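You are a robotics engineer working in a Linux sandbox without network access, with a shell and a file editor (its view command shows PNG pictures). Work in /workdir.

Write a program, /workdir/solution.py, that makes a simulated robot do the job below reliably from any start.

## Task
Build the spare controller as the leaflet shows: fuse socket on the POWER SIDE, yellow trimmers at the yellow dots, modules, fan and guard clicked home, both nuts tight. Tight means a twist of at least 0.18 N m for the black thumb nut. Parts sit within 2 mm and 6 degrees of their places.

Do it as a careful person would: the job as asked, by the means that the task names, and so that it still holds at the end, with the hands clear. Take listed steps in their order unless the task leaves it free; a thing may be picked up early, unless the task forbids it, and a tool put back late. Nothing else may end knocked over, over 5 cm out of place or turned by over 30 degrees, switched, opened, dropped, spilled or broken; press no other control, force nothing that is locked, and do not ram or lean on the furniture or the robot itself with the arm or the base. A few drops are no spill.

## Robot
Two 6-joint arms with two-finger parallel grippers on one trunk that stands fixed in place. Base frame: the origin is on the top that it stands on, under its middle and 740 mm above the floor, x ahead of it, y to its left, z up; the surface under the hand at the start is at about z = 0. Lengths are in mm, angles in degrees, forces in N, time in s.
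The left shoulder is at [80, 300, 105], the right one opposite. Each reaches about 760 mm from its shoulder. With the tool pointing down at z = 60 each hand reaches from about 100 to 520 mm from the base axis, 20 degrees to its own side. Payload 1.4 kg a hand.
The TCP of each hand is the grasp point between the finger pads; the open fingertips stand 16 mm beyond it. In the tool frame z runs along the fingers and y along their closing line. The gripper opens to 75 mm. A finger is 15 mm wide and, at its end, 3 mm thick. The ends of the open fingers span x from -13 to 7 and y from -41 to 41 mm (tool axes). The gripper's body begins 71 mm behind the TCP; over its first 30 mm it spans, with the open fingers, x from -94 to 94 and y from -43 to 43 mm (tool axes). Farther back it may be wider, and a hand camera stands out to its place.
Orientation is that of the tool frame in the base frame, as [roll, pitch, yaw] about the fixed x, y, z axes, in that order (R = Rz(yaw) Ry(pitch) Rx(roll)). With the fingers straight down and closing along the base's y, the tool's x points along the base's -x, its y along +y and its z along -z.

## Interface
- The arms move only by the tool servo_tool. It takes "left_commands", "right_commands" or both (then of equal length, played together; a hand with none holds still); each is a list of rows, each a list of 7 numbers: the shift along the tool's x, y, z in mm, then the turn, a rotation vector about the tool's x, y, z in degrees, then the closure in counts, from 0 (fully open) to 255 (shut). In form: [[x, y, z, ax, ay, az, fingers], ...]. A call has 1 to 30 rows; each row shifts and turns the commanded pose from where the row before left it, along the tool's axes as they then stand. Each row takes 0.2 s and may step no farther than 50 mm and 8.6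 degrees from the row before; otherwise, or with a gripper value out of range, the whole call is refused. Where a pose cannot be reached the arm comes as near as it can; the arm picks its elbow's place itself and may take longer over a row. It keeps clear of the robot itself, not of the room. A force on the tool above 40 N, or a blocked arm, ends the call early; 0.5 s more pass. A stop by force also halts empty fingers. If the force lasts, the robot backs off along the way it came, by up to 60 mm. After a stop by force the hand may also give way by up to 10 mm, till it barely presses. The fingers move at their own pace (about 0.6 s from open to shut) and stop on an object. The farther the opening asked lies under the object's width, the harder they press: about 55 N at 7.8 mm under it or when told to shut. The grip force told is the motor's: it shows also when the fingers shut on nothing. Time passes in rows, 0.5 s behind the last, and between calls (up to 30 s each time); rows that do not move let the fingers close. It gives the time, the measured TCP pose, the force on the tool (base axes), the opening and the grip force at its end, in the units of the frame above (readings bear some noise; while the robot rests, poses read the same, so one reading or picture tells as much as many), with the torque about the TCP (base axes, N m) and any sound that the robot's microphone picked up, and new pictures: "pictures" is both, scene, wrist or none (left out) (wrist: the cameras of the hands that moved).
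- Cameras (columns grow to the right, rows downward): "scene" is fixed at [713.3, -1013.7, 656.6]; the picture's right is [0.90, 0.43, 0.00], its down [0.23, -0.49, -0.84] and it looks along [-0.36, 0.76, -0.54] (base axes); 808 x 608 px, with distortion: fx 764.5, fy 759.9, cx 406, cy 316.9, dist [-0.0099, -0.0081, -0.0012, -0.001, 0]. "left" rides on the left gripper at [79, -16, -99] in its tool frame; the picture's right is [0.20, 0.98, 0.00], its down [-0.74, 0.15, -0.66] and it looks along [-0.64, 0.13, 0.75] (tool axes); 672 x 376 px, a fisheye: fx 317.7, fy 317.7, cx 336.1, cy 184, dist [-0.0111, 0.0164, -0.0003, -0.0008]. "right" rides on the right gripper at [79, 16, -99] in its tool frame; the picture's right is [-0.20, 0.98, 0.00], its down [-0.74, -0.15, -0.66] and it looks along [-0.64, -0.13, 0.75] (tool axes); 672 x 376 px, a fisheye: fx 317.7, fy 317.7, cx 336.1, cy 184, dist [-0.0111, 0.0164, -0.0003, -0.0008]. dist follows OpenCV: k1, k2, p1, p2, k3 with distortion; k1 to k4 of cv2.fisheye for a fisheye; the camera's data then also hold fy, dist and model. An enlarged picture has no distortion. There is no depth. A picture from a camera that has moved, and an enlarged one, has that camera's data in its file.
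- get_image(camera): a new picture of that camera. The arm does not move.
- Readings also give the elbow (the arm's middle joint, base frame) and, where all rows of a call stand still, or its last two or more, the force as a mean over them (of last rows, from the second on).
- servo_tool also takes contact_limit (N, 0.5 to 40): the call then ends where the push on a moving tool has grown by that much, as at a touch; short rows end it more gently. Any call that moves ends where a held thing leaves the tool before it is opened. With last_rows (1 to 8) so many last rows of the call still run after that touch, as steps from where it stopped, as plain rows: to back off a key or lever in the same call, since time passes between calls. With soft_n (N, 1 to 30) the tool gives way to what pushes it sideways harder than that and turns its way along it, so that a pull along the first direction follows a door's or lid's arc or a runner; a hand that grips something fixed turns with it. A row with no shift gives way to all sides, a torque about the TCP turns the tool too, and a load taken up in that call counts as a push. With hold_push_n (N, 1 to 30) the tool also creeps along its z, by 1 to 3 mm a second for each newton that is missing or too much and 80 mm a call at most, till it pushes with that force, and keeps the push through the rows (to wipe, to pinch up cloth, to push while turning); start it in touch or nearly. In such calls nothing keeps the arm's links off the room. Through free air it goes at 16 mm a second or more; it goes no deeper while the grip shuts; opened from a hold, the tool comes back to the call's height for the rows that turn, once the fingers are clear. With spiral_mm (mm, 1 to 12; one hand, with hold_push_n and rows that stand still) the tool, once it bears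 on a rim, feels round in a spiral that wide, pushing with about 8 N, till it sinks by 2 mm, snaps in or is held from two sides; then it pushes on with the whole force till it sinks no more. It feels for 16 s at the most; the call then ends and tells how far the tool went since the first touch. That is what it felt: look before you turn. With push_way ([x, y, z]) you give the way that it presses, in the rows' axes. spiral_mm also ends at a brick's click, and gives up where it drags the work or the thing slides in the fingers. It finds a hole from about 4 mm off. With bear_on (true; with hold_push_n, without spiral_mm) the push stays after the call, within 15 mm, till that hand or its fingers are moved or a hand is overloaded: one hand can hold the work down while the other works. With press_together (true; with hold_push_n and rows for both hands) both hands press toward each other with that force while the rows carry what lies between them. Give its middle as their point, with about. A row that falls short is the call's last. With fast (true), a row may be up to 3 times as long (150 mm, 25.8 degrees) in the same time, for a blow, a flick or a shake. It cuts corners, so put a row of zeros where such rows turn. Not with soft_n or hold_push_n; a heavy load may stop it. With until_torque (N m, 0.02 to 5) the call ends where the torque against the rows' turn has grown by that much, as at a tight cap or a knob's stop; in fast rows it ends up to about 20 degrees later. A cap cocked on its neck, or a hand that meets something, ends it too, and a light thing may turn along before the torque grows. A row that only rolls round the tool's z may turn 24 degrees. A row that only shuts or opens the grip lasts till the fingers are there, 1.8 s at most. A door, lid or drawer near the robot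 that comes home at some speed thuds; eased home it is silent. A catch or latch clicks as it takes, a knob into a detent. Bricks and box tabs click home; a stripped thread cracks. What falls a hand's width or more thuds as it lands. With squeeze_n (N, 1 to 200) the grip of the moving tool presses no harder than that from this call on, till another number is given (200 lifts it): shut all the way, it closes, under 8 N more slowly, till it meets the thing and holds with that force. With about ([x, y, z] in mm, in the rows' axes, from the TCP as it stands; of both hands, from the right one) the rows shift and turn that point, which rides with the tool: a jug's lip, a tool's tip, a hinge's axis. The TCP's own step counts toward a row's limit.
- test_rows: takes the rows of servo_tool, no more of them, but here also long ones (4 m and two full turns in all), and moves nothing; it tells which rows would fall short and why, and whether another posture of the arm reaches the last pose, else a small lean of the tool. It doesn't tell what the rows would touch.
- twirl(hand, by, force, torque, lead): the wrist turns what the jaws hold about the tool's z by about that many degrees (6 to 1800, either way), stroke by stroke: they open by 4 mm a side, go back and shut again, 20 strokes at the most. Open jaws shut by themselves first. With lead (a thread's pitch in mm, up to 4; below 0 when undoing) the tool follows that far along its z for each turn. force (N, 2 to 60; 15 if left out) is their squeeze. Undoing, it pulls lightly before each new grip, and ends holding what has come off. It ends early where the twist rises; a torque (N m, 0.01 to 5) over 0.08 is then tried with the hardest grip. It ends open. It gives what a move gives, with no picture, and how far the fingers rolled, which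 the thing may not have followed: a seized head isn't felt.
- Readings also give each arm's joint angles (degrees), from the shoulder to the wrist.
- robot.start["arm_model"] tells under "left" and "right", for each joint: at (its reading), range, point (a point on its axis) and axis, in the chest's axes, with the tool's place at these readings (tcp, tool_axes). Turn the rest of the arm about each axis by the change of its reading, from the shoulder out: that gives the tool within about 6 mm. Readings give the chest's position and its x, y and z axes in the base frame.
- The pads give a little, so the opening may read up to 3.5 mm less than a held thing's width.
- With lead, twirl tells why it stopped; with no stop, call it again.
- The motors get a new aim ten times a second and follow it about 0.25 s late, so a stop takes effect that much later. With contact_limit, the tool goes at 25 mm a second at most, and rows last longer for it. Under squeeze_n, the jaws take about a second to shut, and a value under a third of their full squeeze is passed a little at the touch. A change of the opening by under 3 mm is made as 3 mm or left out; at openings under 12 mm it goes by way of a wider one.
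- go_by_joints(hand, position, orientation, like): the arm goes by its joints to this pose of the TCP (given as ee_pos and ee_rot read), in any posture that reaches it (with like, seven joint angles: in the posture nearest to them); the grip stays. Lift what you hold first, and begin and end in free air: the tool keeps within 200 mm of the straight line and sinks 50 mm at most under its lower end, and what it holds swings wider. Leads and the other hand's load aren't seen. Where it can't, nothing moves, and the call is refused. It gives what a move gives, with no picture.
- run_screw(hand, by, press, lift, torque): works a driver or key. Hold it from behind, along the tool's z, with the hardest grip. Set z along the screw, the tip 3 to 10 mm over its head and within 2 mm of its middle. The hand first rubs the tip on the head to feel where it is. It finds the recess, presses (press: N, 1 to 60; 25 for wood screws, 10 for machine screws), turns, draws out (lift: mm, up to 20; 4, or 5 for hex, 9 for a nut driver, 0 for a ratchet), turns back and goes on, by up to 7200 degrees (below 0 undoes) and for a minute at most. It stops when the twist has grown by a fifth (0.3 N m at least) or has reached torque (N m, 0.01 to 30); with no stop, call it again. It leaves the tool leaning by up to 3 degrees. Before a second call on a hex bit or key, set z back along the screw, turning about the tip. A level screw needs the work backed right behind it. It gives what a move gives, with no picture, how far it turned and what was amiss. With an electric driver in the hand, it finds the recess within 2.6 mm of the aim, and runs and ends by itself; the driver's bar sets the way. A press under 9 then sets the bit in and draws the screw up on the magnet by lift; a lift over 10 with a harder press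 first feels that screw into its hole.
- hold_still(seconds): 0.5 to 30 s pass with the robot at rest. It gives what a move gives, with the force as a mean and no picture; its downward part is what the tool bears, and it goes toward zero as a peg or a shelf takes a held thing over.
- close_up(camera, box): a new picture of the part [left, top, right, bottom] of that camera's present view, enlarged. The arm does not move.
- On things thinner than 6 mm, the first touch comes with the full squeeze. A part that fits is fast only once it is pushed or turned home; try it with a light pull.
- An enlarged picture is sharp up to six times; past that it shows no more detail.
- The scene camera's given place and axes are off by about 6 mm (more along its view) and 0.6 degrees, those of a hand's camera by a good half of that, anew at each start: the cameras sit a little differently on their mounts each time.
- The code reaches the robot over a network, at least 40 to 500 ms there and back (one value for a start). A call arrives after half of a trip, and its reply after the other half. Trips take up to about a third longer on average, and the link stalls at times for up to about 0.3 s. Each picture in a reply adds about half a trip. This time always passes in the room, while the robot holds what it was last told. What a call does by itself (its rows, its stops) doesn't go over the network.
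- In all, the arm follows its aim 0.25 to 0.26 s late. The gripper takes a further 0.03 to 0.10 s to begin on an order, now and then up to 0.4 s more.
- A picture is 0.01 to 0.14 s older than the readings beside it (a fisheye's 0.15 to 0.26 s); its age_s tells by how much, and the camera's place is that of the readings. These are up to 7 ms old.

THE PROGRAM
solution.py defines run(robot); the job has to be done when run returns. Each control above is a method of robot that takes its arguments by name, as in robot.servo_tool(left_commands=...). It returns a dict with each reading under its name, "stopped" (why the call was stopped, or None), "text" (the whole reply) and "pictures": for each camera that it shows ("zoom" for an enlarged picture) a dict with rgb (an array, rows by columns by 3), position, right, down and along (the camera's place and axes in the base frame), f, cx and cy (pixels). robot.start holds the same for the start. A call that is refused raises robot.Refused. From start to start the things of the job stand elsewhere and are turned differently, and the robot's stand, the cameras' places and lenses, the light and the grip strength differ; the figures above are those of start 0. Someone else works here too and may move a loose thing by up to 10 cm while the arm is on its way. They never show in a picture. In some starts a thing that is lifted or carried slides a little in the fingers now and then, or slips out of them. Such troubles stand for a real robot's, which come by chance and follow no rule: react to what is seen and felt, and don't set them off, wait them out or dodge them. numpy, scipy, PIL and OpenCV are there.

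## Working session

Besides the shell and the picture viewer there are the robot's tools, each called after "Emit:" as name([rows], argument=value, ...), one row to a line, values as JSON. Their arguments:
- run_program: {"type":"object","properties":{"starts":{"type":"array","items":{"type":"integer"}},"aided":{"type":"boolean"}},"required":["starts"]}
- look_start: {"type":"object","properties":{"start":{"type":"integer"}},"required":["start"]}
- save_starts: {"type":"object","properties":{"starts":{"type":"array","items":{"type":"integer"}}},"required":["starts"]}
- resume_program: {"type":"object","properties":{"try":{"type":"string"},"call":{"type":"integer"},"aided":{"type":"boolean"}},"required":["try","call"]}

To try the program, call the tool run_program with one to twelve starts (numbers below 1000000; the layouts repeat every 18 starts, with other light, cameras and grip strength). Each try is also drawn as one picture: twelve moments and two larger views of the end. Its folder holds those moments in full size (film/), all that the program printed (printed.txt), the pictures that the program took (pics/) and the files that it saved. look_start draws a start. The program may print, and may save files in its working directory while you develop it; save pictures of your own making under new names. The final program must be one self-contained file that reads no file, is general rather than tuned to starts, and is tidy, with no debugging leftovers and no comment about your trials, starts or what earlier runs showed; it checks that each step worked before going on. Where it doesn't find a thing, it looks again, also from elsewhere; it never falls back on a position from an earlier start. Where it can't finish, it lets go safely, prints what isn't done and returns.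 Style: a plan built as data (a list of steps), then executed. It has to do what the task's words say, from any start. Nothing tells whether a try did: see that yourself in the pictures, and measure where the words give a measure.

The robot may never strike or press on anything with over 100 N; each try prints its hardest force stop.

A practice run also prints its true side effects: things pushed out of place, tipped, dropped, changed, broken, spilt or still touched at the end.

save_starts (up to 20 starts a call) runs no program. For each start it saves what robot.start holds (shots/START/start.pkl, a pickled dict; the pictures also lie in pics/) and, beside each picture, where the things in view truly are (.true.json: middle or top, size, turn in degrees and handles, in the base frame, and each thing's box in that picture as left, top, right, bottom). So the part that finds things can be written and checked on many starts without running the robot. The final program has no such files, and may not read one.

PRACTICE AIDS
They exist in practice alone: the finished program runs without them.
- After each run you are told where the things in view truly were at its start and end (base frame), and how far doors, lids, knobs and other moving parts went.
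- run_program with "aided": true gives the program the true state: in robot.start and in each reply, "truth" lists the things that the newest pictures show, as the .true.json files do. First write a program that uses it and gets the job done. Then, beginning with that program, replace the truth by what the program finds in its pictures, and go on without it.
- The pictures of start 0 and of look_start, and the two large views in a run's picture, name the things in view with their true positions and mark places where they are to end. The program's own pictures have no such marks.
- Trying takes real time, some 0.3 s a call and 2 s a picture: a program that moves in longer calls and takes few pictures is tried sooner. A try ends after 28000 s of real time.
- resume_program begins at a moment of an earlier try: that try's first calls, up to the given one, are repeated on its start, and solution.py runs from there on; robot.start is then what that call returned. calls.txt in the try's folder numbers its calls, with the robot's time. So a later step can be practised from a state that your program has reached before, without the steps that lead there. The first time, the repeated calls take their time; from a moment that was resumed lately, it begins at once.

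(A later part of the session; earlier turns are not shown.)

```bash
cd /workdir && for d in runs/059*; do echo == $d; grep -v -E ' lag |spot |  >' $d/log.txt | cut -c1-200 | tail -50; done
```

```text
== runs/059_start13
117 hold guard 0.88x0.88/0.96 [ 0.1 -0.2  0.3 -0.1 -0.2 -0.1 54.9]
118 touch  [ 8.   -2.82  0.83  0.1   0.19  0.5  -0.04 -1.    0.6  -0.5 ]
124 survey  [ 293.6 -429.     5.4]
124 route guard right  [   4.8    8.    56.     0.1  293.  -428.7    4.8]
127 sight guard 0.94x0.97/1.00 [ 0.13 -0.45  0.12 -0.41  0.27 -0.12]
132 at grip  [-0.06 -0.02  0.49 -0.04 -0.17 -0.05  0.62  0.01]
133 shut  [54.9 56.   0.   0.3  0.6 -0.1 -0.1  0. ]
135 hold guard 0.86x0.87/0.96 [-0.3 -0.   0.  -0.1 -0.1  0.  54.9]
135 set down  [ 346.3 -332.5    9.5    0.     0.1    3.8    0.    -1. ]
138 hold guard 0.90x0.91/0.96 [ 0.2 -0.1  0.   0.3 -0.1  0.2 54.9]
139 touch  [ 8.   -1.09 -0.1  -0.16 -0.17  0.39 -0.02  0.8  -0.9   0.3 ]
145 survey  [ 344.9 -332.7    5. ]
145 route guard right  [   4.8    8.    56.     0.1  343.5 -331.9    4.8]
148 sight guard 0.92x0.97/1.00 [ 2.43 -0.51 -0.74 -0.09 -0.01  0.  ]
153 at grip  [-1.4  -0.7  -0.99  0.05  0.25 -0.05  0.3   0.  ]
155 shut  [54.9 56.   0.6  0.   0.8  0.  -0.3 -0.1]
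157 hold guard 0.84x0.88/0.96 [-0.1 -0.5 -0.  -0.1 -0.1 -0.1 54.9]
157 set down  [ 334.7 -399.5   10.    -1.     0.8    4.3    0.    -1. ]
160 hold guard 0.90x0.75/0.96 [ 0.3  0.1 -0.1  0.  -0.1  0.1 54.9]
161 touch  [ 8.   -0.56  0.15 -0.78 -0.04  0.03 -0.1   0.3   0.6   1.1 ]
167 survey  [ 334.1 -399.2    5.3]
167 route guard right  [   4.8    8.    56.     0.1  333.4 -398.5    4.8]
170 sight guard 0.94x0.95/1.00 [ 1.28 -1.24 -0.58 -0.48  0.13  0.12]
175 at grip  [ 0.24  0.07 -1.47 -0.11 -0.08  0.1   0.51 -0.  ]
177 shut  [54.9 56.   1.1 -0.2  0.7 -0.1 -0.3  0.1]
179 hold guard 0.89x0.84/0.96 [ 0.1 -0.2 -0.3 -0.2  0.1  0.  54.9]
179 set down  [ 310.2 -405.6   11.5    0.     0.3    4.4    2.    -1. ]
182 hold guard 0.88x0.88/0.96 [-0.2 -0.2  0.4  0.1 -0.1  0.1 54.9]
183 touch  [ 8.   -1.14 -0.18 -2.38 -0.1   0.34 -0.11 -0.6  -0.3   0.1 ]
189 survey  [ 308.8 -405.9    5. ]
189 route guard right  [   4.8    8.    56.     0.1  308.6 -405.9    4.8]
192 sight guard 0.93x0.99/1.00 [-0.09 -0.52 -0.45 -0.29  0.24 -0.14]
197 at grip  [ 0.2   0.42 -0.17  0.08 -0.14 -0.15  0.6   0.01]
198 shut  [54.9 56.   0.4  0.8  0.1  0.3 -0.2  0.2]
200 hold guard 0.87x0.87/0.96 [-0.3 -0.6  0.2  0.1  0.1  0.1 54.9]
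200 set down  [ 318.6 -398.7    9.5    0.     0.2    3.8    0.    -1. ]
203 hold guard 0.87x0.94/0.96 [ 0.   0.3 -0.3  0.  -0.1  0.  54.9]
204 touch  [ 8.   -0.18  1.    0.17  0.11  0.07 -0.02 -1.6   1.    0.4 ]
210 survey  [ 318.4 -397.3    4.8]
210 route guard right  [   4.8    8.    56.     0.1  317.1 -397.3    4.8]
213 sight guard 0.94x0.95/1.00 [ 1.05 -0.8  -0.49 -0.43  0.1  -0.24]
215 at grip  [ 0.17 -0.23  0.07 -0.03 -0.12  0.09  0.51  0.01]
216 shut  [54.9 56.   0.6 -0.3  0.4 -0.2 -0.2  0.1]
218 hold guard 0.86x0.92/0.96 [-0.7 -0.1 -0.2  0.  -0.1 -0.3 54.9]
218 set down  [ 328.9 -352.8    9.5    0.     0.2    3.8    0.    -1. ]
221 hold guard 0.89x0.77/0.96 [-0.7 -0.  -0.  -0.  -0.1  0.2 54.9]
222 touch  [ 8.   -1.82  0.49  0.39  0.04  0.4   0.2  -1.    0.1  -0.3 ]
228 survey  [ 326.8 -352.2    5. ]
228 route guard right  [ 904.6    7.8   56.    38.9  326.4 -350.8    4.8]
231 sight guard 0.79x0.98/1.00 [ 0.46  1.33 -0.61 -0.35  0.36 -0.04]
== runs/059_start5
110 survey  [108.8  80.5  79.1]
113 survey  [85.1 96.2  4.8]
113 route guard right  [ 2.8  8.  56.  48.1 83.7 99.2  4.8]
120 sight guard 0.77x0.65/1.00 [-0.74  2.42  3.49  0.7   0.46 -0.05]
124 at grip  [-0.2 -0.2 -2.   0.1  0.1  0.1 48.8 -0.8]
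126 shut  [54.7 56.   0.1  1.   0.6  0.2  0.   0. ]
128 hold guard 0.67x0.62/1.00 [ 4.   0.2 -0.1  0.2  7.5  0.1 54.7]
128 set down  [ 453.2 -176.2   78.5    0.    53.6    1.7    0.     0.3]
131 hold guard 0.82x0.93/1.00 [-0.2 -0.1 -1.2 -0.3 -0.3 -0.2 54.7]
138 survey  [ 452.2 -171.9   81.5]
141 survey  [ 452.2 -171.9   81.5]
144 survey  [ 440.9 -141.4    4.8]
144 route guard right  [   3.8    4.    56.     0.1  438.4 -140.     4.8]
147 sight guard 0.92x0.98/1.00 [-0.21  1.16 -2.59 -0.26  0.26  0.13]
152 at grip  [-0.39  0.34 -1.76 -0.14  0.18 -0.26  0.2   0.  ]
154 shut  [54.9 56.  -0.1  0.5  0.8  0.2 -0.1  0.1]
156 hold guard 0.86x0.93/0.96 [ 0.5  0.2 -0.   0.2  0.1  0.1 54.9]
156 set down  [ 441.7 -216.8   10.    -1.     0.9    3.3    0.    -1. ]
159 hold guard 0.80x1.00/0.96 [-0.1 -0.1 -0.2 -0.2 -0.2 -0.  54.9]
160 touch  [ 8.    0.89  0.84 -3.35  0.33 -0.59  0.11  1.3   1.5   2.6 ]
161 touch  [16.   -2.56  0.35 -0.72  0.24  0.39 -0.03 -1.5  -0.8  -0.3 ]
167 survey  [ 439.  -216.     5.1]
167 route guard right  [   3.7    8.    56.     0.1  438.6 -216.4    4.8]
170 sight guard 0.90x0.98/1.00 [ 0.41  1.08 -3.12 -0.48  0.38  0.25]
175 at grip  [-0.68 -0.04 -2.68  0.02  0.19  0.03  0.67  0.01]
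177 shut  [54.9 56.   0.7 -0.1  0.5 -0.   0.   0. ]
179 hold guard 0.86x0.89/0.96 [-0.6 -0.1  0.2 -0.3 -0.2 -0.1 54.9]
179 set down  [ 410.3 -183.     9.5    0.     0.3    2.7    0.    -1. ]
182 hold guard 0.80x1.00/0.96 [-0.7  0.4 -0.3  0.  -0.2  0.  54.9]
183 touch  [ 8.    0.37  0.33 -3.37 -0.01 -0.13 -0.    0.7   1.    3.5 ]
184 touch  [16.   -3.02 -0.57 -3.14 -0.23  0.84  0.07 -1.8  -0.7   0.6 ]
190 survey  [ 407.1 -183.2    5.3]
190 route guard right  [   4.9    8.    56.     0.1  407.9 -183.5    4.8]
193 sight guard 0.88x1.00/1.00 [-0.93  1.17 -3.75 -0.63  0.17  0.26]
198 at grip  [ 0.2  -0.54 -1.66 -0.21  0.07  0.02  0.53 -0.  ]
200 shut  [54.9 56.   1.1 -0.3  1.4  0.2 -0.3 -0.1]
202 hold guard 0.78x1.00/0.95 [ 0.4  0.3  0.  -0.3 -0.2  0.  54.9]
202 set down  [ 457.3 -170.2   11.5    0.     0.4    4.6    2.    -1. ]
205 hold guard 0.87x0.83/0.96 [ 0.2 -0.1  0.5  0.1  0.4 -0.1 54.9]
206 touch  [ 8.   -1.52 -0.1  -5.17  0.06  0.02  0.09 -1.3  -1.    3.1 ]
207 touch  [16.   -1.34 -0.4  -5.77  0.06  0.02  0.09 -0.8   0.9   6.4 ]
213 survey  [ 455.4 -169.7    4.8]
213 route guard right  [   3.7    8.    56.     0.1  456.3 -171.5    4.8]
216 sight guard 0.92x0.91/1.00 [ 0.13 -0.16 -3.31 -0.54  0.36 -0.16]
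221 at grip  [-0.2   0.05 -2.23 -0.1  -0.02  0.06  0.67  0.  ]
223 shut  [54.7 56.  -0.  -0.3 -1.   0.2 -0.1 -0.1]
225 hold guard 0.87x0.85/0.96 [-1.6  0.1 -0.2  0.1 -0.2  0.  54.7]
225 set down  [ 397.4 -201.6    9.5    0.     0.3    2.7    0.    -1. ]
228 hold guard 0.87x0.87/0.96 [ 0.1  0.2  0.  -0.2 -0.  -0.1 54.7]
229 touch  [ 8.   -0.37 -0.1  -2.59  0.01 -0.07  0.03  0.4   0.8   4.8 ]
```

```bash
cd /workdir && for d in runs/059*; do echo == $d; grep -v -E ' lag |spot |  >' $d/log.txt | cut -c1-170 | head -62; done
```

```text
== runs/059_start13
18 mount 0.82x1.00/0.16 [ 0.92  1.    1.47 -0.2   0.11  0.  ]
19 calibrate 0.89x0.97/0.97 [19.46 17.87  1.19 -1.02 -0.31  2.38]
19 trim  [ 0.52  0.37 -0.62  0.1   0.93 -1.46 -0.25]
22 calibrate 0.90x0.98/0.89 [-0.08  0.84 -0.3  -0.08 -0.34 -0.23]
22 trim  [ 0.39  0.19 -0.4   0.1   0.89 -2.07 -0.53]
25 calibrate 0.91x0.99/0.88 [-1.49 -0.98 -0.99 -0.26  0.19  0.  ]
25 trim  [ 0.29  0.09 -0.26  0.21  0.77 -2.58 -0.88]
28 calibrate 0.82x0.98/0.91 [ 0.46  0.54  0.56 -0.12 -0.06  0.02]
28 trim  [ 0.3   0.07 -0.26  0.23  0.8  -2.58 -1.2 ]
31 survey  [ 386.6 -181.8   33. ]
34 survey  [ 647.9 -299.3    4.8]
37 survey  [ 651.1 -298.3    4.9]
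37 route guard right  [   1.8    8.    56.    48.2  651.3 -297.8    4.9]
40 sight guard 0.89x0.94/1.00 [ 0.71 -0.88  2.22 -0.22 -0.17 -0.27]
44 at grip  [ 0.8 -1.   0.   0.  -0.1 -0.1 48.4 -0.7]
46 shut  [54.7 56.  -0.5  1.8  0.1  0.2  0.1  0.2]
48 hold guard 0.58x0.94/0.97 [ 0.5 -0.6  0.7  0.1  0.   0.1 54.7]
54 CHECKPOINT flipped  [wall 135 cpu 56 mem 288] t=130
57 survey  [ 329.9 -401.7   66.9]
60 survey  [ 329.9 -401.7   66.9]
63 survey  [ 300.9 -424.5    4.8]
63 route guard right  [   4.8    8.    56.     0.2  299.6 -425.6    4.8]
66 sight guard 0.94x0.93/1.00 [ 1.51  0.53 -0.19 -0.38  0.13  0.21]
70 at grip  [ 0.77  0.19  0.05 -0.06 -0.11  0.04  0.53  0.01]
71 shut  [54.9 56.   1.6  0.2  0.8  0.1 -0.1  0. ]
73 hold guard 0.85x0.89/0.96 [-0.4 -0.4  0.3 -0.1 -0.1 -0.1 54.9]
73 set down  [ 331.1 -397.5   10.    -1.     0.8    4.3    0.    -1. ]
76 hold guard 0.89x0.84/0.96 [-0.3  0.1 -0.3  0.2 -0.1  0.2 54.9]
77 touch  [ 8.   -1.22  0.5   0.47  0.14  0.39  0.16  1.4   0.5   0.5 ]
83 survey  [ 330.  -396.8    5.1]
83 route guard right  [   4.8    8.    56.     0.1  328.7 -395.1    4.8]
86 sight guard 0.93x0.93/1.00 [ 1.01 -0.98 -0.37 -0.57  0.08  0.08]
89 at grip  [-0.48  0.17 -0.81 -0.02 -0.41 -0.07  0.85 -0.  ]
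90 shut  [54.9 56.   0.  -0.   0.4  0.  -0.5 -0.1]
92 hold guard 0.86x0.82/0.96 [ 0.1 -0.4  0.6 -0.5 -0.   0.1 54.9]
92 set down  [ 316.2 -424.9    9.5    0.     0.6    3.8    0.    -1. ]
95 hold guard 0.90x0.72/0.96 [ 0.1  0.2 -0.2 -0.  -0.2 -0.  54.9]
96 touch  [ 8.    0.31 -0.45  0.46 -0.27  0.1   0.07 -0.6   0.   -0.6 ]
102 survey  [ 316.7 -425.5    4.9]
102 route guard right  [   4.9    8.    56.     0.1  317.1 -426.     4.8]
105 sight guard 0.95x0.95/1.00 [-0.03  0.61 -0.14 -0.66  0.18  0.18]
110 at grip  [ 0.93  0.3  -0.78 -0.17 -0.07  0.27  0.61 -0.  ]
112 shut  [54.9 56.   0.8  0.3  0.9  0.1 -0.1 -0.1]
114 hold guard 0.89x0.77/0.96 [-0.2 -0.3  0.1 -0.2  0.2  0.1 54.9]
114 set down  [ 296.8 -429.7   10.     1.     0.8    4.4    0.    -1. ]
117 hold guard 0.88x0.88/0.96 [ 0.1 -0.2  0.3 -0.1 -0.2 -0.1 54.9]
118 touch  [ 8.   -2.82  0.83  0.1   0.19  0.5  -0.04 -1.    0.6  -0.5 ]
124 survey  [ 293.6 -429.     5.4]
124 route guard right  [   4.8    8.    56.     0.1  293.  -428.7    4.8]
127 sight guard 0.94x0.97/1.00 [ 0.13 -0.45  0.12 -0.41  0.27 -0.12]
132 at grip  [-0.06 -0.02  0.49 -0.04 -0.17 -0.05  0.62  0.01]
133 shut  [54.9 56.   0.   0.3  0.6 -0.1 -0.1  0. ]
135 hold guard 0.86x0.87/0.96 [-0.3 -0.   0.  -0.1 -0.1  0.  54.9]
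135 set down  [ 346.3 -332.5    9.5    0.     0.1    3.8    0.    -1. ]
138 hold guard 0.90x0.91/0.96 [ 0.2 -0.1  0.   0.3 -0.1  0.2 54.9]
139 touch  [ 8.   -1.09 -0.1  -0.16 -0.17  0.39 -0.02  0.8  -0.9   0.3 ]
145 survey  [ 344.9 -332.7    5. ]
145 route guard right  [   4.8    8.    56.     0.1  343.5 -331.9    4.8]
148 sight guard 0.92x0.97/1.00 [ 2.43 -0.51 -0.74 -0.09 -0.01  0.  ]
153 at grip  [-1.4  -0.7  -0.99  0.05  0.25 -0.05  0.3   0.  ]
155 shut  [54.9 56.   0.6  0.   0.8  0.  -0.3 -0.1]
157 hold guard 0.84x0.88/0.96 [-0.1 -0.5 -0.  -0.1 -0.1 -0.1 54.9]
== runs/059_start5
19 mount 0.86x0.98/0.15 [-3.2  -0.53  1.6   0.03 -0.11  0.04]
20 calibrate 0.78x0.97/0.89 [-22.3   6.4  -2.2   1.3   0.6   1.8]
20 trim  [-0.28 -0.11  0.39  1.11 -0.32 -1.33 -0.17]
23 calibrate 0.86x0.98/0.93 [-2.25 -0.11 -0.57 -0.81  0.51 -0.34]
23 trim  [-0.38  0.2   0.16  0.74 -0.01 -2.06 -0.4 ]
26 calibrate 0.89x0.99/0.86 [-0.34  0.09  1.43  0.2  -0.07 -0.02]
26 trim  [-0.37  0.16  0.08  0.87  0.02 -1.97 -0.63]
29 calibrate 0.78x0.98/0.94 [ 1.    0.24 -0.22  0.36 -0.32  0.36]
29 trim  [-0.38  0.19  0.08  0.86 -0.09 -2.06 -0.89]
32 survey  [291.6  47.   33. ]
35 survey  [ 398.1 -184.3    4.8]
38 survey  [ 396.3 -185.3    4.8]
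38 route guard left  [   1.8    8.    56.    48.1  398.1 -184.2    4.8]
41 sight guard 0.75x1.00/1.00 [-2.53 -1.86  2.83 -0.66  0.28 -0.47]
45 at grip  [ 0.4 -1.  -1.2  0.1  0.1 -0.1 48.9 -0.8]
47 shut  [54.7 56.   0.2 -0.2 -0.4  0.   0.   0. ]
49 hold guard 0.64x0.99/0.96 [ 0.7 -0.2 -0.4  0.2  0.2  0.  54.7]
55 CHECKPOINT flipped  [wall 136 cpu 52 mem 308] t=150
58 survey  [97.4 66.4 69.8]
61 survey  [97.4 66.4 69.8]
64 survey  [142.5  93.    4.8]
64 route guard right  [  4.4   4.   56.   48.  140.4  94.9   4.8]
71 mount 0.83x0.98/0.20 [ 5.53  1.95  2.35 -0.01  0.01 -0.11]
72 calibrate 0.89x0.97/0.91 [ -7.87 -15.13  -4.12  -1.26   3.23  -1.39]
72 trim  [-1.4   0.29  0.49  2.27 -1.12  0.1   0.17]
75 calibrate 0.89x0.97/0.86 [-2.47 -0.69  0.72  0.18  0.32  0.59]
75 trim  [-1.37  0.04  0.82  2.18 -1.34  0.28  0.43]
78 calibrate 0.88x0.98/0.87 [-0.36 -0.16 -0.64 -0.04 -0.03 -0.08]
78 trim  [-1.41  0.09  0.82  2.16 -1.39  0.18  0.63]
81 calibrate 0.84x0.98/0.91 [ 0.08 -1.26 -1.35 -0.25 -0.06 -0.21]
81 trim  [-1.48  0.21  0.71  2.24 -1.43  0.1   0.91]
84 other guard 0.33x0.70/1.00 0.73x0.61/1.00 [ -8.6  18.4 -11.2 162.6  77.2  -0.2]
84 sight guard 0.73x0.61/1.00 [-0.07  2.39  2.74  0.52  0.28 -0.08]
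89 at grip  [-0.1  0.3 -1.3  0.2  0.1  0.2 48.4 -0.7]
91 shut  [54.7 56.   0.   0.2  0.7  0.1 -0.1 -0. ]
93 hold guard 0.80x0.70/1.00 [ 2.4  0.2  2.1  0.2  6.8 -0.  54.7]
93 set down  [112.5  78.   78.5   0.   54.3   2.6   0.    0.3]
96 hold guard 0.81x0.95/1.00 [-0.3  0.4  0.  -0.1 -0.3  0.2 54.7]
107 survey  [108.8  80.5  79.1]
110 survey  [108.8  80.5  79.1]
113 survey  [85.1 96.2  4.8]
113 route guard right  [ 2.8  8.  56.  48.1 83.7 99.2  4.8]
120 sight guard 0.77x0.65/1.00 [-0.74  2.42  3.49  0.7   0.46 -0.05]
124 at grip  [-0.2 -0.2 -2.   0.1  0.1  0.1 48.8 -0.8]
126 shut  [54.7 56.   0.1  1.   0.6  0.2  0.   0. ]
128 hold guard 0.67x0.62/1.00 [ 4.   0.2 -0.1  0.2  7.5  0.1 54.7]
128 set down  [ 453.2 -176.2   78.5    0.    53.6    1.7    0.     0.3]
131 hold guard 0.82x0.93/1.00 [-0.2 -0.1 -1.2 -0.3 -0.3 -0.2 54.7]
138 survey  [ 452.2 -171.9   81.5]
141 survey  [ 452.2 -171.9   81.5]
144 survey  [ 440.9 -141.4    4.8]
144 route guard right  [   3.8    4.    56.     0.1  438.4 -140.     4.8]
147 sight guard 0.92x0.98/1.00 [-0.21  1.16 -2.59 -0.26  0.26  0.13]
152 at grip  [-0.39  0.34 -1.76 -0.14  0.18 -0.26  0.2   0.  ]
154 shut  [54.9 56.  -0.1  0.5  0.8  0.2 -0.1  0.1]
156 hold guard 0.86x0.93/0.96 [ 0.5  0.2 -0.   0.2  0.1  0.1 54.9]
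156 set down  [ 441.7 -216.8   10.    -1.     0.9    3.3    0.    -1. ]
159 hold guard 0.80x1.00/0.96 [-0.1 -0.1 -0.2 -0.2 -0.2 -0.  54.9]
160 touch  [ 8.    0.89  0.84 -3.35  0.33 -0.59  0.11  1.3   1.5   2.6 ]
161 touch  [16.   -2.56  0.35 -0.72  0.24  0.39 -0.03 -1.5  -0.8  -0.3 ]
167 survey  [ 439.  -216.     5.1]
167 route guard right  [   3.7    8.    56.     0.1  438.6 -216.4    4.8]
```

```bash
cd /workdir && cat src/h_plan.py
```

```text
# ---------------------------------------------------------------- grips and routes

GRIP_STEP, LYING_LEAN, EASY_REACH = 3, 18, 600
WRIST = rod(-44, 0, 55, (-260, -160), "other", 8)
GAP, TIGHT_GAP, WIDE_GAP = 4.0, 1.6, 7.0    # between an open finger and the part: as a rule, at least, and at best
# Ways to take a part, the cheapest first: cost, skew of the fingers, their slide off its middle, and gap.
MAKESHIFTS = sorted([(0.0, 0, 0, GAP)] + [(0.6 + skew / 25 + abs(slide) / 7, skew, slide, TIGHT_GAP + 0.24 * skew)
                                          for skew in (0, 9, 18, 30) for slide in (0, -3.5, 3.5)])


@cache
def hand_skin(side, opening):
    """Points on the hand, their normals, and the height by which each has to clear things."""
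    near = Shape([solid for solid in fingers(opening) if solid.top[0, 2] > 0])
    far = Shape([solid for solid in fingers(opening) if solid.top[0, 2] < 0] + hand_body(side) + [WRIST])
    points, normals = map(np.concatenate, zip(near.skin(3), far.skin(7)))
    return points, normals, 0.7 + 0.02 * norm(points - (0, 0, 16), axis=1)


@cache
def crate(kind, margin):
    """Points on the box round a part, and their normals."""
    corners = kind.shape.corners
    return Shape([box(*zip(corners.min(0) - margin, corners.max(0) + margin), "any")]).skin(6)


@dataclass
class Grip:
    """The tool's pose in a part's frame, and the part's width between the fingers."""
    pose: np.ndarray
    width: float
    clean: bool             # whether the fingers meet the part nowhere but on the pinch
    final: bool


@cache
def grips_on(kind):
    """For each pinch and either way round, a full circle of grips about the closing line."""
    grips = []
    for pinch, flip in itertools.product(kind.pinches, (1, -1)):
        window = np.array([pinch.x, pinch.y, pinch.z], float)
        middle, half, axis = window.mean(1), np.ptp(window, axis=1) / 2, np.eye(3)[pinch.axis]
        width = 2 * half[pinch.axis]
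        skin = np.r_[hand_skin(1, round(width + 1, 1))[0], hand_skin(1, round(width + 2 * GAP))[0]]
        skin = skin[norm(skin, axis=1) < 2 * kind.shape.radius + 16]
        for angle in range(0, 360, GRIP_STEP):
            way = carry(spin(*axis * angle), np.roll(axis, 1))
            frame = np.eye(4)
            frame[:3, :3] = np.c_[np.cross(flip * axis, way), flip * axis, way]
            tip = middle + np.clip(2.5 * way, -1, 1) * (half - 5.25 * abs(frame[:3, 0]))
            frame = placed(frame, tip) @ pose(-FINGER_TIP)
            points = carry(frame, skin)
            points = points[norm(points - kind.shape.middle, axis=1) < kind.shape.radius, None]
            inside = (points > kind.shape.bounds[:, 0]) & (points < kind.shape.bounds[:, 1])
            grips.append(Grip(frame, width, not inside.all(2).any(), pinch.final))
    return grips


def tilt_of(tools):
    return np.degrees(np.arccos(np.clip(-tools[..., 2, 2], -1, 1)))


@dataclass
class Room:
    """The room that one arm has for one part."""
    arm: Arm
    heights: np.ndarray

    def clearance(self, frames, points, normals, slack=0.0):
        """How far the points stay over everything, in each of these frames."""
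        low = (normals @ frames[:, 2, :3].T).min(1) < -0.03
        points, slack = points[low], np.broadcast_to(slack, low.shape)[low]
        worlds = (carry(frames[first:first + 16], points) for first in range(0, len(frames), 16))
        return np.concatenate([(world[..., 2] - on_map(self.heights, world) - slack).min(1) for world in worlds])

    def unbarred(self, tools, width, gap):
        """Whether the fingertips, so far from a part of this width, meet nothing else as they shut."""
        points = FINGER_TIP + np.outer(np.outer(both(1), width / 2 + np.linspace(1, gap, 5)), (0, 1, 0))
        return self.clearance(tools, points, np.tile(UP, (len(points), 1))) > 0

    def costs(self, tools, opening, headroom=0.0):
        """What it costs to come down to each of these tool poses; endless where the arm cannot."""
        leeway = self.arm.leeway(self.arm.solve(tools))
        if headroom:
            leeway = np.minimum(leeway, self.arm.leeway(self.arm.solve(moved(tools, headroom * UP))) + 2)
        costs, able = np.full(len(tools), np.inf), leeway > 3
        if able.any():
            clear = self.clearance(tools[able], *hand_skin(self.arm.side, round(opening)))
            cost = 0.02 * np.maximum(15 - leeway[able], 0) + 0.002 * tilt_of(tools[able])
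            costs[able] = np.where(clear > 0, cost, np.inf)
        return costs

    def table(self, frames, grips, gap, headroom=0.0):
        """The costs of all grips on a part in each of these frames, which differ only in place and yaw."""
        costs = np.full((len(frames), len(grips)), np.inf)
        for number, grip in enumerate(grips):
            tool = frames[0] @ grip.pose
            if abs(tool[2, 1]) < 0.6 and tilt_of(tool) < 71:
                costs[:, number] = self.costs(frames @ grip.pose, grip.width + 2 * gap, headroom)
                if gap > GAP:
                    costs[~self.unbarred(frames @ grip.pose, grip.width, gap), number] = np.inf
        return costs


@dataclass
class Goal:
    """Where a part is to go, and how it may be held on the way down to there."""
    poses: list
    headroom: float
    tilt: float

    def costs(self, room, grips, give=0.0):
        """For each of the poses and each grip."""
        costs = []
        for frame in self.poses:
            tilts = tilt_of(frame @ np.array([grip.pose for grip in grips]))
            cost = room.table(moved(frame, give * UP)[None], grips, TIGHT_GAP, self.headroom)[0]
            able = (tilts <= self.tilt + 2 * give) & [grip.final for grip in grips]
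            costs.append(np.where(able, cost + 0.01 * tilts, np.inf))
        return np.array(costs)


@dataclass
class Pick:
    """How a part is to be taken hold of."""
    room: Room
    grip: Grip
    gap: float
    approach: np.ndarray    # the tool's pose in the part's frame before the fingers shut
    cost: float
    makeshift: bool


@dataclass
class Drag:
    """How a part is to be drawn along by a fingertip."""
    arm: Arm
    approach: np.ndarray
    shift: np.ndarray
    cost: float


def fingertip_on(point, attitudes):
    """Tool poses with the lowest edge of the shut fingers on a point."""
    edges = FINGER_TIP + (5.25, 2.8, 0) * np.clip(-3 * attitudes[..., 2, :3], -1, 1)
    tools = attitudes.copy()
    tools[..., :3, 3] = point - (attitudes[..., :3, :3] @ edges[..., None])[..., 0]
    return tools


def any_attitudes(random, count, tilt):
    """Tool attitudes that lean no farther than this."""
    first, lean, last = random.uniform(size=(3, count))
    return turning(2, 360 * first) @ turning(1, 180 - tilt * lean) @ turning(2, 360 * last)


def lean_cost(lean, most):
    return 0.5 * (lean / max(most, 1)) ** 2


def with_leans(costs, most):
    """A part that is let go with a lean needs only the room of the grip that is so much steeper."""
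    circles, steps = costs.reshape(costs.shape[:2] + (-1, 360 // GRIP_STEP)), most // GRIP_STEP
    return np.min([np.roll(circles, step, -1) + lean_cost(step * GRIP_STEP, most)
                   for step in range(-steps, steps + 1)], 0).reshape(costs.shape)


class Route:
    """The cheapest chain of grips and stopovers that takes a thing to its goal."""

    def __init__(self, bench, thing, goal, random, direct=True, stops=120):
        self.thing, self.kind, self.grips = thing, thing.kind, grips_on(thing.kind)
        self.goal, self.random = goal, random
        self.rooms = [Room(arm, bench.heights(arm, thing)) for arm in bench.arms]
        extras = np.where([grip.clean for grip in self.grips], 1.0, np.inf)
        extras = extras + [[0.7 * (not arm.calibrated)] for arm in bench.arms]
        self.stops, self.leans = zip(*(list(self.find_stops(bench, stops, bench.bare))
                                       or self.find_stops(bench, stops, bench.bare | ~bench.seen)))
        tables = [self.table(frames) for frames in self.stops]
        picks = np.concatenate(tables) + extras
        drops = np.concatenate([with_leans(table, lean) for table, lean in zip(tables, self.leans)])
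        places = np.concatenate(self.stops)[:, :2, 3]
        detours = sum(norm(places - end[:2, 3], axis=1) for end in (thing.pose, goal.poses[0])) / 2000
        values = finals = np.array([goal.costs(room, self.grips).min(0) for room in self.rooms])
        for _ in range(4):
            self.worth = np.minimum((picks + values).min((1, 2)), np.inf if direct else 9) + detours
            firsts = (drops + self.worth[:, None, None]).min(0)
            values = np.minimum(firsts, finals)
        self.values = (values if direct else firsts) + extras      # the cost from each arm and grip on

    def table(self, frames, grips=None, gap=GAP):
        return np.stack([room.table(frames, grips or self.grips, gap) for room in self.rooms], 1)

    def pick(self, whim, anyhow=False):
        """The best first grip, or None. A whim lets chance have a say; anyhow, one that leads nowhere will do."""
        thing, best, choice = self.thing, np.inf, None
        values = np.where([grip.clean for grip in self.grips], np.zeros((2, 1)), np.inf) if anyhow else self.values
        for run in (10, 360 // GRIP_STEP):
            values = values + whim * self.random.uniform(size=(2, len(self.grips) // run)).repeat(run, 1)
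        for extra, skew, slide, gap in MAKESHIFTS:
            if values.min() + extra >= best:
                break
            frames = pose(thing.middle) @ turning(2, [-skew, skew]) @ pose(-thing.middle) @ thing.pose
            grips = [replace(grip, pose=moved(grip.pose, slide * np.cross(thing.pose[2, :3], grip.pose[:3, 1])))
                     for grip in self.grips]
            totals = self.table(frames, grips, gap) + values + extra
            if totals.min() < best:
                frame, arm, number = np.unravel_index(totals.argmin(), totals.shape)
                approach = inv(thing.pose) @ frames[frame] @ grips[number].pose
                best = totals.min()
                choice = Pick(self.rooms[arm], grips[number], gap, approach, best, extra > 1)
                DEV("pick cost", data=best + 100 * skew + 1000 * (slide != 0), quiet=None)
        while choice and choice.gap < WIDE_GAP and (opening := choice.grip.width + 2 * choice.gap + 4) < FULL_OPENING:
            if choice.room.costs((thing.pose @ choice.approach)[None], opening + 3)[0] == np.inf:
                break
            choice.gap += 2
        return choice

    def drag(self, anyhow=False):
        """The best way to draw the part to where it can be taken hold of, or anyhow toward its goal; or None."""
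        thing, count = self.thing, 200
        ways, lengths = turning(2, self.random.uniform(0, 360, count))[:, :3, 0], self.random.uniform(15, 130, count)
        frames = np.array([moved(thing.pose, shift) for shift in ways * lengths[:, None]])
        body = carry(thing.pose, self.random.permutation(crate(self.kind, -3)[0])[:200])
        swept = body + np.linspace(4, lengths + 5, 24)[..., None, None] * ways[:, None]
        bumps = (on_map(np.minimum(*(room.heights for room in self.rooms)), swept) > thing.foot + 2).mean(2)
        costs = 20 * bumps.max(0) + lengths / 400
        reaches = [norm(np.r_[frames, [thing.pose]][:, :2, 3] - room.arm.foot[:2], axis=1) for room in self.rooms]
        *after, before = np.min(reaches, 0)
        costs[np.array(after) > max(before - 8, EASY_REACH)] = np.inf
        if anyhow:
            costs += norm(frames[:, :2, 3] - self.goal.poses[0][:2, 3], axis=1) / 50
        else:
            costs += (self.table(frames) + self.values).min((1, 2))
        attitudes, best = any_attitudes(self.random, 1500, 62), None
        for number in np.argsort(costs)[:np.isfinite(costs).sum()]:
            if best and best.cost < costs[number] + 1.5:
                break
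            for drag in self.tows(ways[number] * lengths[number], attitudes, costs[number], anyhow):
                best = drag if best is None or drag.cost < best.cost else best
        return best

    def tows(self, shift, attitudes, cost, anyhow):
        """The drags by which either arm can shift the part so. A slanting fingertip has little hold on its top."""
        thing, way, tilts = self.thing, shift / norm(shift), tilt_of(attitudes)
        risks = np.where(tilts > 40, 4 if anyhow else np.inf, 0), 5.3 - 5 * abs(way @ thing.pose[:3, :3]).max()
        for room, (point, risk) in itertools.product(self.rooms, zip(thing.towing_points(way), risks)):
            tools = fingertip_on(point, attitudes)
            efforts = 0.03 * tilts + risk + (not room.arm.calibrated)
            for share in (0, 0.5, 1):
                able = np.isfinite(efforts)
                efforts[able] += room.costs(moved(tools[able], share * shift), 0)
            if efforts.min() < np.inf:
                yield Drag(room.arm, inv(thing.pose) @ tools[efforts.argmin()], shift, 0.5 + cost + efforts.min())

    def find_stops(self, bench, count, free):
        """For each rest of the part: poses on free bench, and with what lean it may be let go in them."""
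        random = self.random
        taken = ~free | (np.minimum(*(room.heights for room in self.rooms)) > 0)
        space = cv2.distanceTransform(np.uint8(~taken), cv2.DIST_L2, 3)
        points = bench.one("base").middle[:2] + random.uniform(-420, 420, (60 * count, 2))
        size = np.ptp(self.kind.shape.corners, axis=0)
        roomy = np.min([norm(points - arm.foot[:2], axis=1) for arm in bench.arms], 0) > 190
        points = points[roomy & (on_map(space, points) > max(size[1] / 2 + 10, 30))][:10 * count]
        rests = [(np.eye(4), self.kind.lean)] + [(rest, LYING_LEAN) for rest in self.kind.lying]
        up = self.thing.pose[2, :3]
        rests += [(rest, 0) for rest in self.kind.fallen if angle_between(rest[2, :3], up) < 40]
        rests += [(rest, self.kind.lean) for rest in self.kind.halfway if up[2] < -0.7]
        for rest, lean in rests:
            frames = turning(2, random.uniform(0, 360, len(points))) @ self.kind.resting(rest, np.zeros(2), rest[2, 3])
            frames[:, :2, 3] += points
            frames = frames[~on_map(taken, carry(frames, crate(self.kind, 10)[0][::5])).any(1)]
            if len(frames):
                yield frames[random.permutation(len(frames))[:count]], lean

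    def stopover(self, pick):
        """The best pose in which to let go of the part as it is held."""
        hold, best, choice = pick.room.arm.hold, np.inf, None
        worths = np.split(self.worth, np.cumsum([len(frames) for frames in self.stops]))
        options = [(frames, worth, lean, lean_cost(lean, most))
                   for frames, worth, most in zip(self.stops, worths, self.leans)
                   for lean in sorted(range(-most - 2, most + 3), key=abs)]
        for drop, (frames, worth, lean, extra), turn in itertools.product((0, 2, 5, 10, 20), options, self.kind.turns):
            extra += drop / 3
            foot = self.kind.foot(frames[0])
            frames = frames @ turn @ inv(hold) @ spin(y=lean) @ hold
            frames[:, 2, 3] += foot - self.kind.foot(frames[0])
            tools = moved(frames @ inv(hold), drop * UP)
            if extra + 1 < best and tilt_of(tools[0]) < 75 and abs(tools[0, 2, 1]) < 0.3:
                costs = pick.room.costs(tools, pick.grip.width + 2 * GAP) + np.minimum(worth, 12) + extra
                if costs.min() < best:
                    best, choice = costs.min(), moved(frames[costs.argmin()], drop * UP)
                    DEV("stopover", data=np.r_[lean, tilt_of(tools[0]), best, drop, choice[2, 2]], quiet=None)
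        return choice
```

```bash
cd /workdir && cat src/c_parts.py && grep -n "halfway\|\.foot" src/*.py
```

```text
# ---------------------------------------------------------------- the kit

STUD_X, STUD_TOP, RIM, POST_TOP, BOARD_TOP, SOCKET_TOP, HOOD_TOP = 68, 66, 15.5, 9.6, 1.6, 8.2, 34.7
DRIVER_SOCKETS = [(26 * column, 27) for column in range(-2, 3)]
RADIO_SOCKET, TERMINAL_SOCKET, FUSE_SOCKET = (46, -32), (0, -35), (-46, -33)


def socket(middle, half_x, half_y, paint="black"):
    return walls(span(half_x + 2.64, middle[0]), span(half_y + 2.62, middle[1]), 2.23,
                 (BOARD_TOP, SOCKET_TOP), paint)


def both(x):
    return -x, x


BASE = Shape([
    box(span(83), span(53), (0, 3), "blue"), *walls(span(83), span(53), 3, (0, RIM), "blue"),
    box(span(105), span(12), (0, 3.2), "blue"),
    *[rod(x, y, 5, (3, POST_TOP), "blue") for x in (-70, 0, 70) for y in both(40)],
    *[rod(x, 0, 4.6, (3, 6.2), "metal") for x in both(95)],
    *[rod(x, 0, 2.45, z, paint, 8) for x in both(STUD_X)
      for z, paint in (((3, 55), "any"), ((55, STUD_TOP), "metal"))]])
BOARD = Shape([
    box(span(78), span(48), (0, BOARD_TOP), "board"),
    *[wall for middle in DRIVER_SOCKETS for wall in socket(middle, 6, 8.5)],
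    *socket(RADIO_SOCKET, 9, 6), *socket(TERMINAL_SOCKET, 10, 4, "green"), *socket(FUSE_SOCKET, 8, 2),
    *[dot(x, 10.9, 2.7, BOARD_TOP, "yellow", 8) for x, _ in DRIVER_SOCKETS],
    *[dot(x, 0, 3.2, BOARD_TOP, "any") for x in both(STUD_X)],
    box(span(7, 38), span(7, -7), (BOARD_TOP, 2.8), "black"),
    *[rod(x, -8, 3.5, z, paint) for x in (-34, -46)
      for z, paint in (((BOARD_TOP, 9.4), "black"), ((9.4, 9.6), "metal"))],
    box(span(15), span(6.9, -8), (BOARD_TOP, 3.6), "metal"),
    *[box(span(0.78, x), span(6.9, -8), (BOARD_TOP, 19.4), "metal") for x in np.linspace(-14.25, 14.25, 7)]])
DRIVER = Shape([
    box(span(6.1), span(8.5), (0, 9), "black", 0.6), box(span(8.1), span(11.05), (9, 11), "purple", 0.2),
    box(span(6.95), span(7.08, 3), (11, 14), "metal"),
    *[box(span(0.75, x), span(7.08, 3), (11, 24.1), "metal") for x in np.linspace(-6.2, 6.2, 5)],
    box(span(3.55), span(2.6, -8), (11, 14.9), "yellow", 0.5)])
RADIO = Shape([
    box(span(9), span(6), (0, 9), "black", 1.0), box(span(12.5), span(8), (9, 11.1), "navy", 0.3),
    box(span(9), span(6.2), (11.1, 20.1), "metal", 0.8)])
TERMINAL = Shape([
    box(span(10), span(4), (0, 7.7), "green", 1.0), box(span(11), span(6.5), (7.7, 21.7), "green", 1.0),
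    *[rod(x, 0, 1.75, (21.7, 22.2), "any", 8) for x in (-7.5, -2.5, 2.5, 7.5)]])
FUSE = Shape([box(span(8), span(2.05), (0, 7.7), "red", 0.7), box(span(9.5), span(3.5), (7.7, 20.7), "red", 0.7)])
HOOD = Shape([
    box(span(83), span(53), (0, HOOD_TOP), "blue"), *walls(span(28.3), span(28.3), 2.9, (HOOD_TOP, 44.4), "blue"),
    dot(0, 0, 22, HOOD_TOP, "black", 24), *[dot(x, 0, 3.3, HOOD_TOP, "any") for x in both(STUD_X)]])
FAN = Shape([
    prism([(-22, -25), (22, -25), (25, -22), (25, 22), (22, 25), (-22, 25), (-25, 22), (-25, -22)],
          (0, 19.2), "black"), dot(0, 0, 9.2, 19.2, "white", 16)])
GUARD = Shape([
    box(span(28), span(28), (6.5, 9.5), "white"), *walls(span(28), span(28), 2.55, (0, 9.5), "white"),
    *[box(span(4.37, 11.22 * x), span(4.37, 11.22 * y), (6.48, 9.52), "any")
      for x, y in itertools.product((-1.5, -0.5, 0.5, 1.5), repeat=2)]])
LOBE = np.array([(10.82, -4.48), (13.2, -1), (13.2, 1), (10.82, 4.48)])
NUT = Shape([
    *[shifted(spin(z=turn), prism(np.r_[LOBE, -LOBE], (3.9, 14.8), "black")) for turn in np.arange(22.5, 180, 45)],
    rod(0, 0, 8.2, (0, 3.9), "black"), dot(0, 0, 4.3, 14.8, "metal"), dot(0, 0, 2.8, 14.83, "any")])
TRAY, RAIL = (Shape([box(span(x), span(y), (0, 11.9), "any"), box(span(x), span(y), (11.9, 12), "wood")])
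              for x, y in ((95, 55), (45, 6)))
LEAFLET = Shape([shifted(spin(x=63), box(span(210), (0, 297), (-2, 0), "paper"))])
# The room that the leaflet's stand and the wall behind it take up.
BACKDROP = Shape([box(span(210), (10 * step, 195), (0, 20 * step + 15), "other") for step in range(14)]
                 + [box(span(3000), (200, 600), (0, 1000), "other")])


@dataclass
class Pinch:
    """Where the fingers may close on a part: their axis, and the box that the fingertips keep to."""
    axis: int
    x: tuple
    y: tuple
    z: tuple
    final: bool = True      # whether the hand's camera sees enough to fit the part when it is held so


@dataclass(eq=False)
class Kind:
    """A kind of part. Its frame stands at the middle of its underside, as it is when fitted."""
    name: str
    shape: Shape
    key: str                # the paint by which it is spotted
    symmetry: int = 1       # how often it looks the same in a full turn
    count: int = 1
    pinches: tuple = ()
    lying: tuple = ()       # how else than upright it may be laid down
    fallen: tuple = ()      # how else it may come to rest
    lean: int = 0           # how far from upright it may be let go, and still stand
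    halfway: tuple = ()     # how it is let go on its way from its head to its feet, and how high over the bench
    floor: float = None     # the height at which other things may lie in it or on it

    @property
    def rests(self):
        return [np.eye(4), *self.lying]

    @property
    def turns(self):
        return [spin(z=360 * step / self.symmetry) for step in range(self.symmetry)]

    def foot(self, frame):
        return carry(frame, self.shape.corners)[:, 2].min()

    def resting(self, attitude, point, level=0.0):
        """Its pose in this attitude, with its middle over a point and its foot on a level."""
        frame = placed(attitude, (0, 0, 0))
        return moved(frame, (*(point[:2] - carry(frame, self.shape.middle)[:2]), level - self.foot(frame)))

    def attitudes(self, step):
        """Every way in which it may rest, turned in such steps."""
        return [spin(z=yaw) @ rest for number, rest in enumerate([*self.rests, *self.fallen])
                for yaw in np.arange(0, 360 / (1 if number else self.symmetry), step)]

    def apart(self, a, b):
        """The angle between two of its poses, as far as they can be told apart."""
        return min(norm(turn_of(inv(a) @ b @ turn)) for turn in self.turns)


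def crosswise(half, stray, z):
    """The two pinches on a square part."""
    return Pinch(0, span(half), span(stray), z), Pinch(1, span(stray), span(half), z)


ON_FLANK, ON_END, ON_HEAD = (spin(x=90),), (spin(y=90),), (spin(x=180),)
KINDS = {kind.name: kind for kind in [
    Kind("base", BASE, "blue", 2, floor=3),
    Kind("leaflet", LEAFLET, "paper"),
    Kind("tray", TRAY, "wood", 2, floor=8),
    Kind("rail", RAIL, "wood", 2, count=2),
    Kind("board", BOARD, "board", floor=BOARD_TOP, pinches=(
        Pinch(0, span(15), span(6, -8), (4.5, 19)), Pinch(1, span(6), span(6.9, -8), (4.5, 19), final=False))),
    Kind("driver", DRIVER, "purple", count=5, lying=(spin(y=94), spin(y=-94)),
         fallen=tuple(spin(x=angle) for angle in (94, -94, 125, 180)), lean=10, pinches=(
        Pinch(0, span(7), span(5.5, 3), (14, 24.5)), Pinch(1, span(4.5), span(7.1, 3), (18, 28.5)),
        Pinch(0, span(8.1), span(7), (4, 16), final=False), Pinch(1, span(5), span(11), (4, 16)),
        Pinch(2, span(4.5), span(5.5, 3), (0, 24.1)))),
    Kind("radio", RADIO, "navy", 2, lying=ON_FLANK, fallen=ON_END + ON_HEAD, lean=8, pinches=(
        Pinch(0, span(9), span(4.5), (14.6, 25)), Pinch(1, span(5.5), span(6.2), (14.2, 24.5)),
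        Pinch(0, span(12.5), span(5), (4, 16)), Pinch(1, span(8), span(8), (4, 16), final=False),
        Pinch(2, span(5.5), span(4.5), (0, 20.1)))),
    Kind("terminal block", TERMINAL, "green", 2, lying=ON_FLANK, fallen=ON_END + ON_HEAD, lean=6, pinches=(
        Pinch(0, span(11), span(4), (11, 20)), Pinch(1, span(5.5), span(6.5), (10.5, 20)),
        Pinch(2, span(5.5), span(4), (0, 22)))),
    Kind("fuse", FUSE, "red", 2, lying=ON_FLANK, fallen=ON_END + ON_HEAD, lean=6, pinches=(
        Pinch(0, span(9.5), span(2.3), (10.5, 19)), Pinch(1, span(5.5), span(3.5), (10, 19)),
        Pinch(2, span(5.5), span(2.3), (0, 20.7)))),
    Kind("hood", HOOD, "blue", 2, floor=HOOD_TOP, pinches=crosswise(28.3, 9, (36.5, 44))),
    Kind("fan", FAN, "black", 4, fallen=ON_FLANK + ON_HEAD, lean=15, halfway=ON_FLANK, floor=17,
         pinches=crosswise(25, 9, (11.5, 16.5))),
    Kind("guard", GUARD, "white", 4, fallen=ON_FLANK + ON_HEAD, halfway=(pose(52 * UP, (71, 0, 0)),),
         pinches=crosswise(28, 9, (2, 7.5))),
    Kind("nut", NUT, "black", 8, count=2, fallen=ON_FLANK + ON_HEAD, lean=9, halfway=ON_FLANK,
         pinches=crosswise(12.4, 6, (4, 12.5))),
]}
src/b_shape.py:65:    return Solid(carry(frame, solid.foot), carry(frame, solid.top), solid.paint)
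src/b_shape.py:75:            count, start = len(solid.foot), len(normals)
src/b_shape.py:79:                normals.append(np.cross(solid.top[j] - solid.foot[i], solid.top[i] - solid.foot[j]))
src/b_shape.py:80:                points.append((solid.top[i] + solid.top[j] + solid.foot[i] + solid.foot[j]) / 4)
src/b_shape.py:81:                edges += [(solid.foot[i], solid.foot[j]), (solid.top[i], solid.top[j]),
src/b_shape.py:82:                          (solid.foot[j], solid.top[j])]
src/b_shape.py:85:            for ring, sign in ((solid.foot, -1), (solid.top, 1)):
src/b_shape.py:94:        corners = [np.r_[solid.foot, solid.top] for solid in solids]
src/b_shape.py:122:            count = len(solid.foot)
src/b_shape.py:125:                patches = [(i, solid.foot[i], solid.foot[j], solid.top[i], solid.top[j])]
src/b_shape.py:128:                                for k, ring in enumerate((solid.foot, solid.top))]
src/c_parts.py:93:    halfway: tuple = ()     # how it is let go on its way from its head to its feet, and how high over the bench
src/c_parts.py:110:        return moved(frame, (*(point[:2] - carry(frame, self.shape.middle)[:2]), level - self.foot(frame)))
src/c_parts.py:151:    Kind("fan", FAN, "black", 4, fallen=ON_FLANK + ON_HEAD, lean=15, halfway=ON_FLANK, floor=17,
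src/c_parts.py:153:    Kind("guard", GUARD, "white", 4, fallen=ON_FLANK + ON_HEAD, halfway=(pose(52 * UP, (71, 0, 0)),),
src/c_parts.py:155:    Kind("nut", NUT, "black", 8, count=2, fallen=ON_FLANK + ON_HEAD, lean=9, halfway=ON_FLANK,
src/d_view.py:384:                corners = carry(frame, np.r_[solid.foot, solid.top])
src/e_arm.py:89:        self.foot = np.array([60.0, 300.0 * self.side, 0.0])
src/e_arm.py:100:        frames = [pose(self.foot)]
src/e_arm.py:110:        wrist = (tools @ inv(TOOL))[..., :3, 3] - self.foot - 105 * UP
src/e_arm.py:130:        foot = norm(np.maximum(abs(carry(frames[-1], middles) - self.foot) - (42, 116, 76), 0), axis=2)
src/f_bench.py:23:        return self.kind.foot(self.pose)
src/f_bench.py:102:        gap = thing.foot - level
src/f_bench.py:113:        solids = [(carry(frame, np.r_[solid.foot, solid.top]), margin)
src/h_plan.py:228:        bumps = (on_map(np.minimum(*(room.heights for room in self.rooms)), swept) > thing.foot + 2).mean(2)
src/h_plan.py:230:        reaches = [norm(np.r_[frames, [thing.pose]][:, :2, 3] - room.arm.foot[:2], axis=1) for room in self.rooms]
src/h_plan.py:265:        roomy = np.min([norm(points - arm.foot[:2], axis=1) for arm in bench.arms], 0) > 190
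src/h_plan.py:270:        rests += [(rest, self.kind.lean) for rest in self.kind.halfway if up[2] < -0.7]
src/h_plan.py:287:            foot = self.kind.foot(frames[0])
src/h_plan.py:289:            frames[:, 2, 3] += foot - self.kind.foot(frames[0])
src/j_look.py:49:            view = self.picture(arm, arm.foot + carry(spin(z=turn * arm.side), (320, 0, 0)), 230)
src/j_look.py:70:        side = self.calibrate(min(self.arms, key=lambda arm: norm(arm.foot - base.middle)))
src/j_look.py:125:        for arm in sorted(self.arms, key=lambda arm: (not arm.calibrated, norm(arm.foot - point))):
src/k_handle.py:144:        if thing.kind.foot(frame) > 25:     # it is to tip over onto its feet
src/m_job.py:110:                thing.pose, thing.error = moved(thing.pose, -thing.foot * UP), 20.0
```

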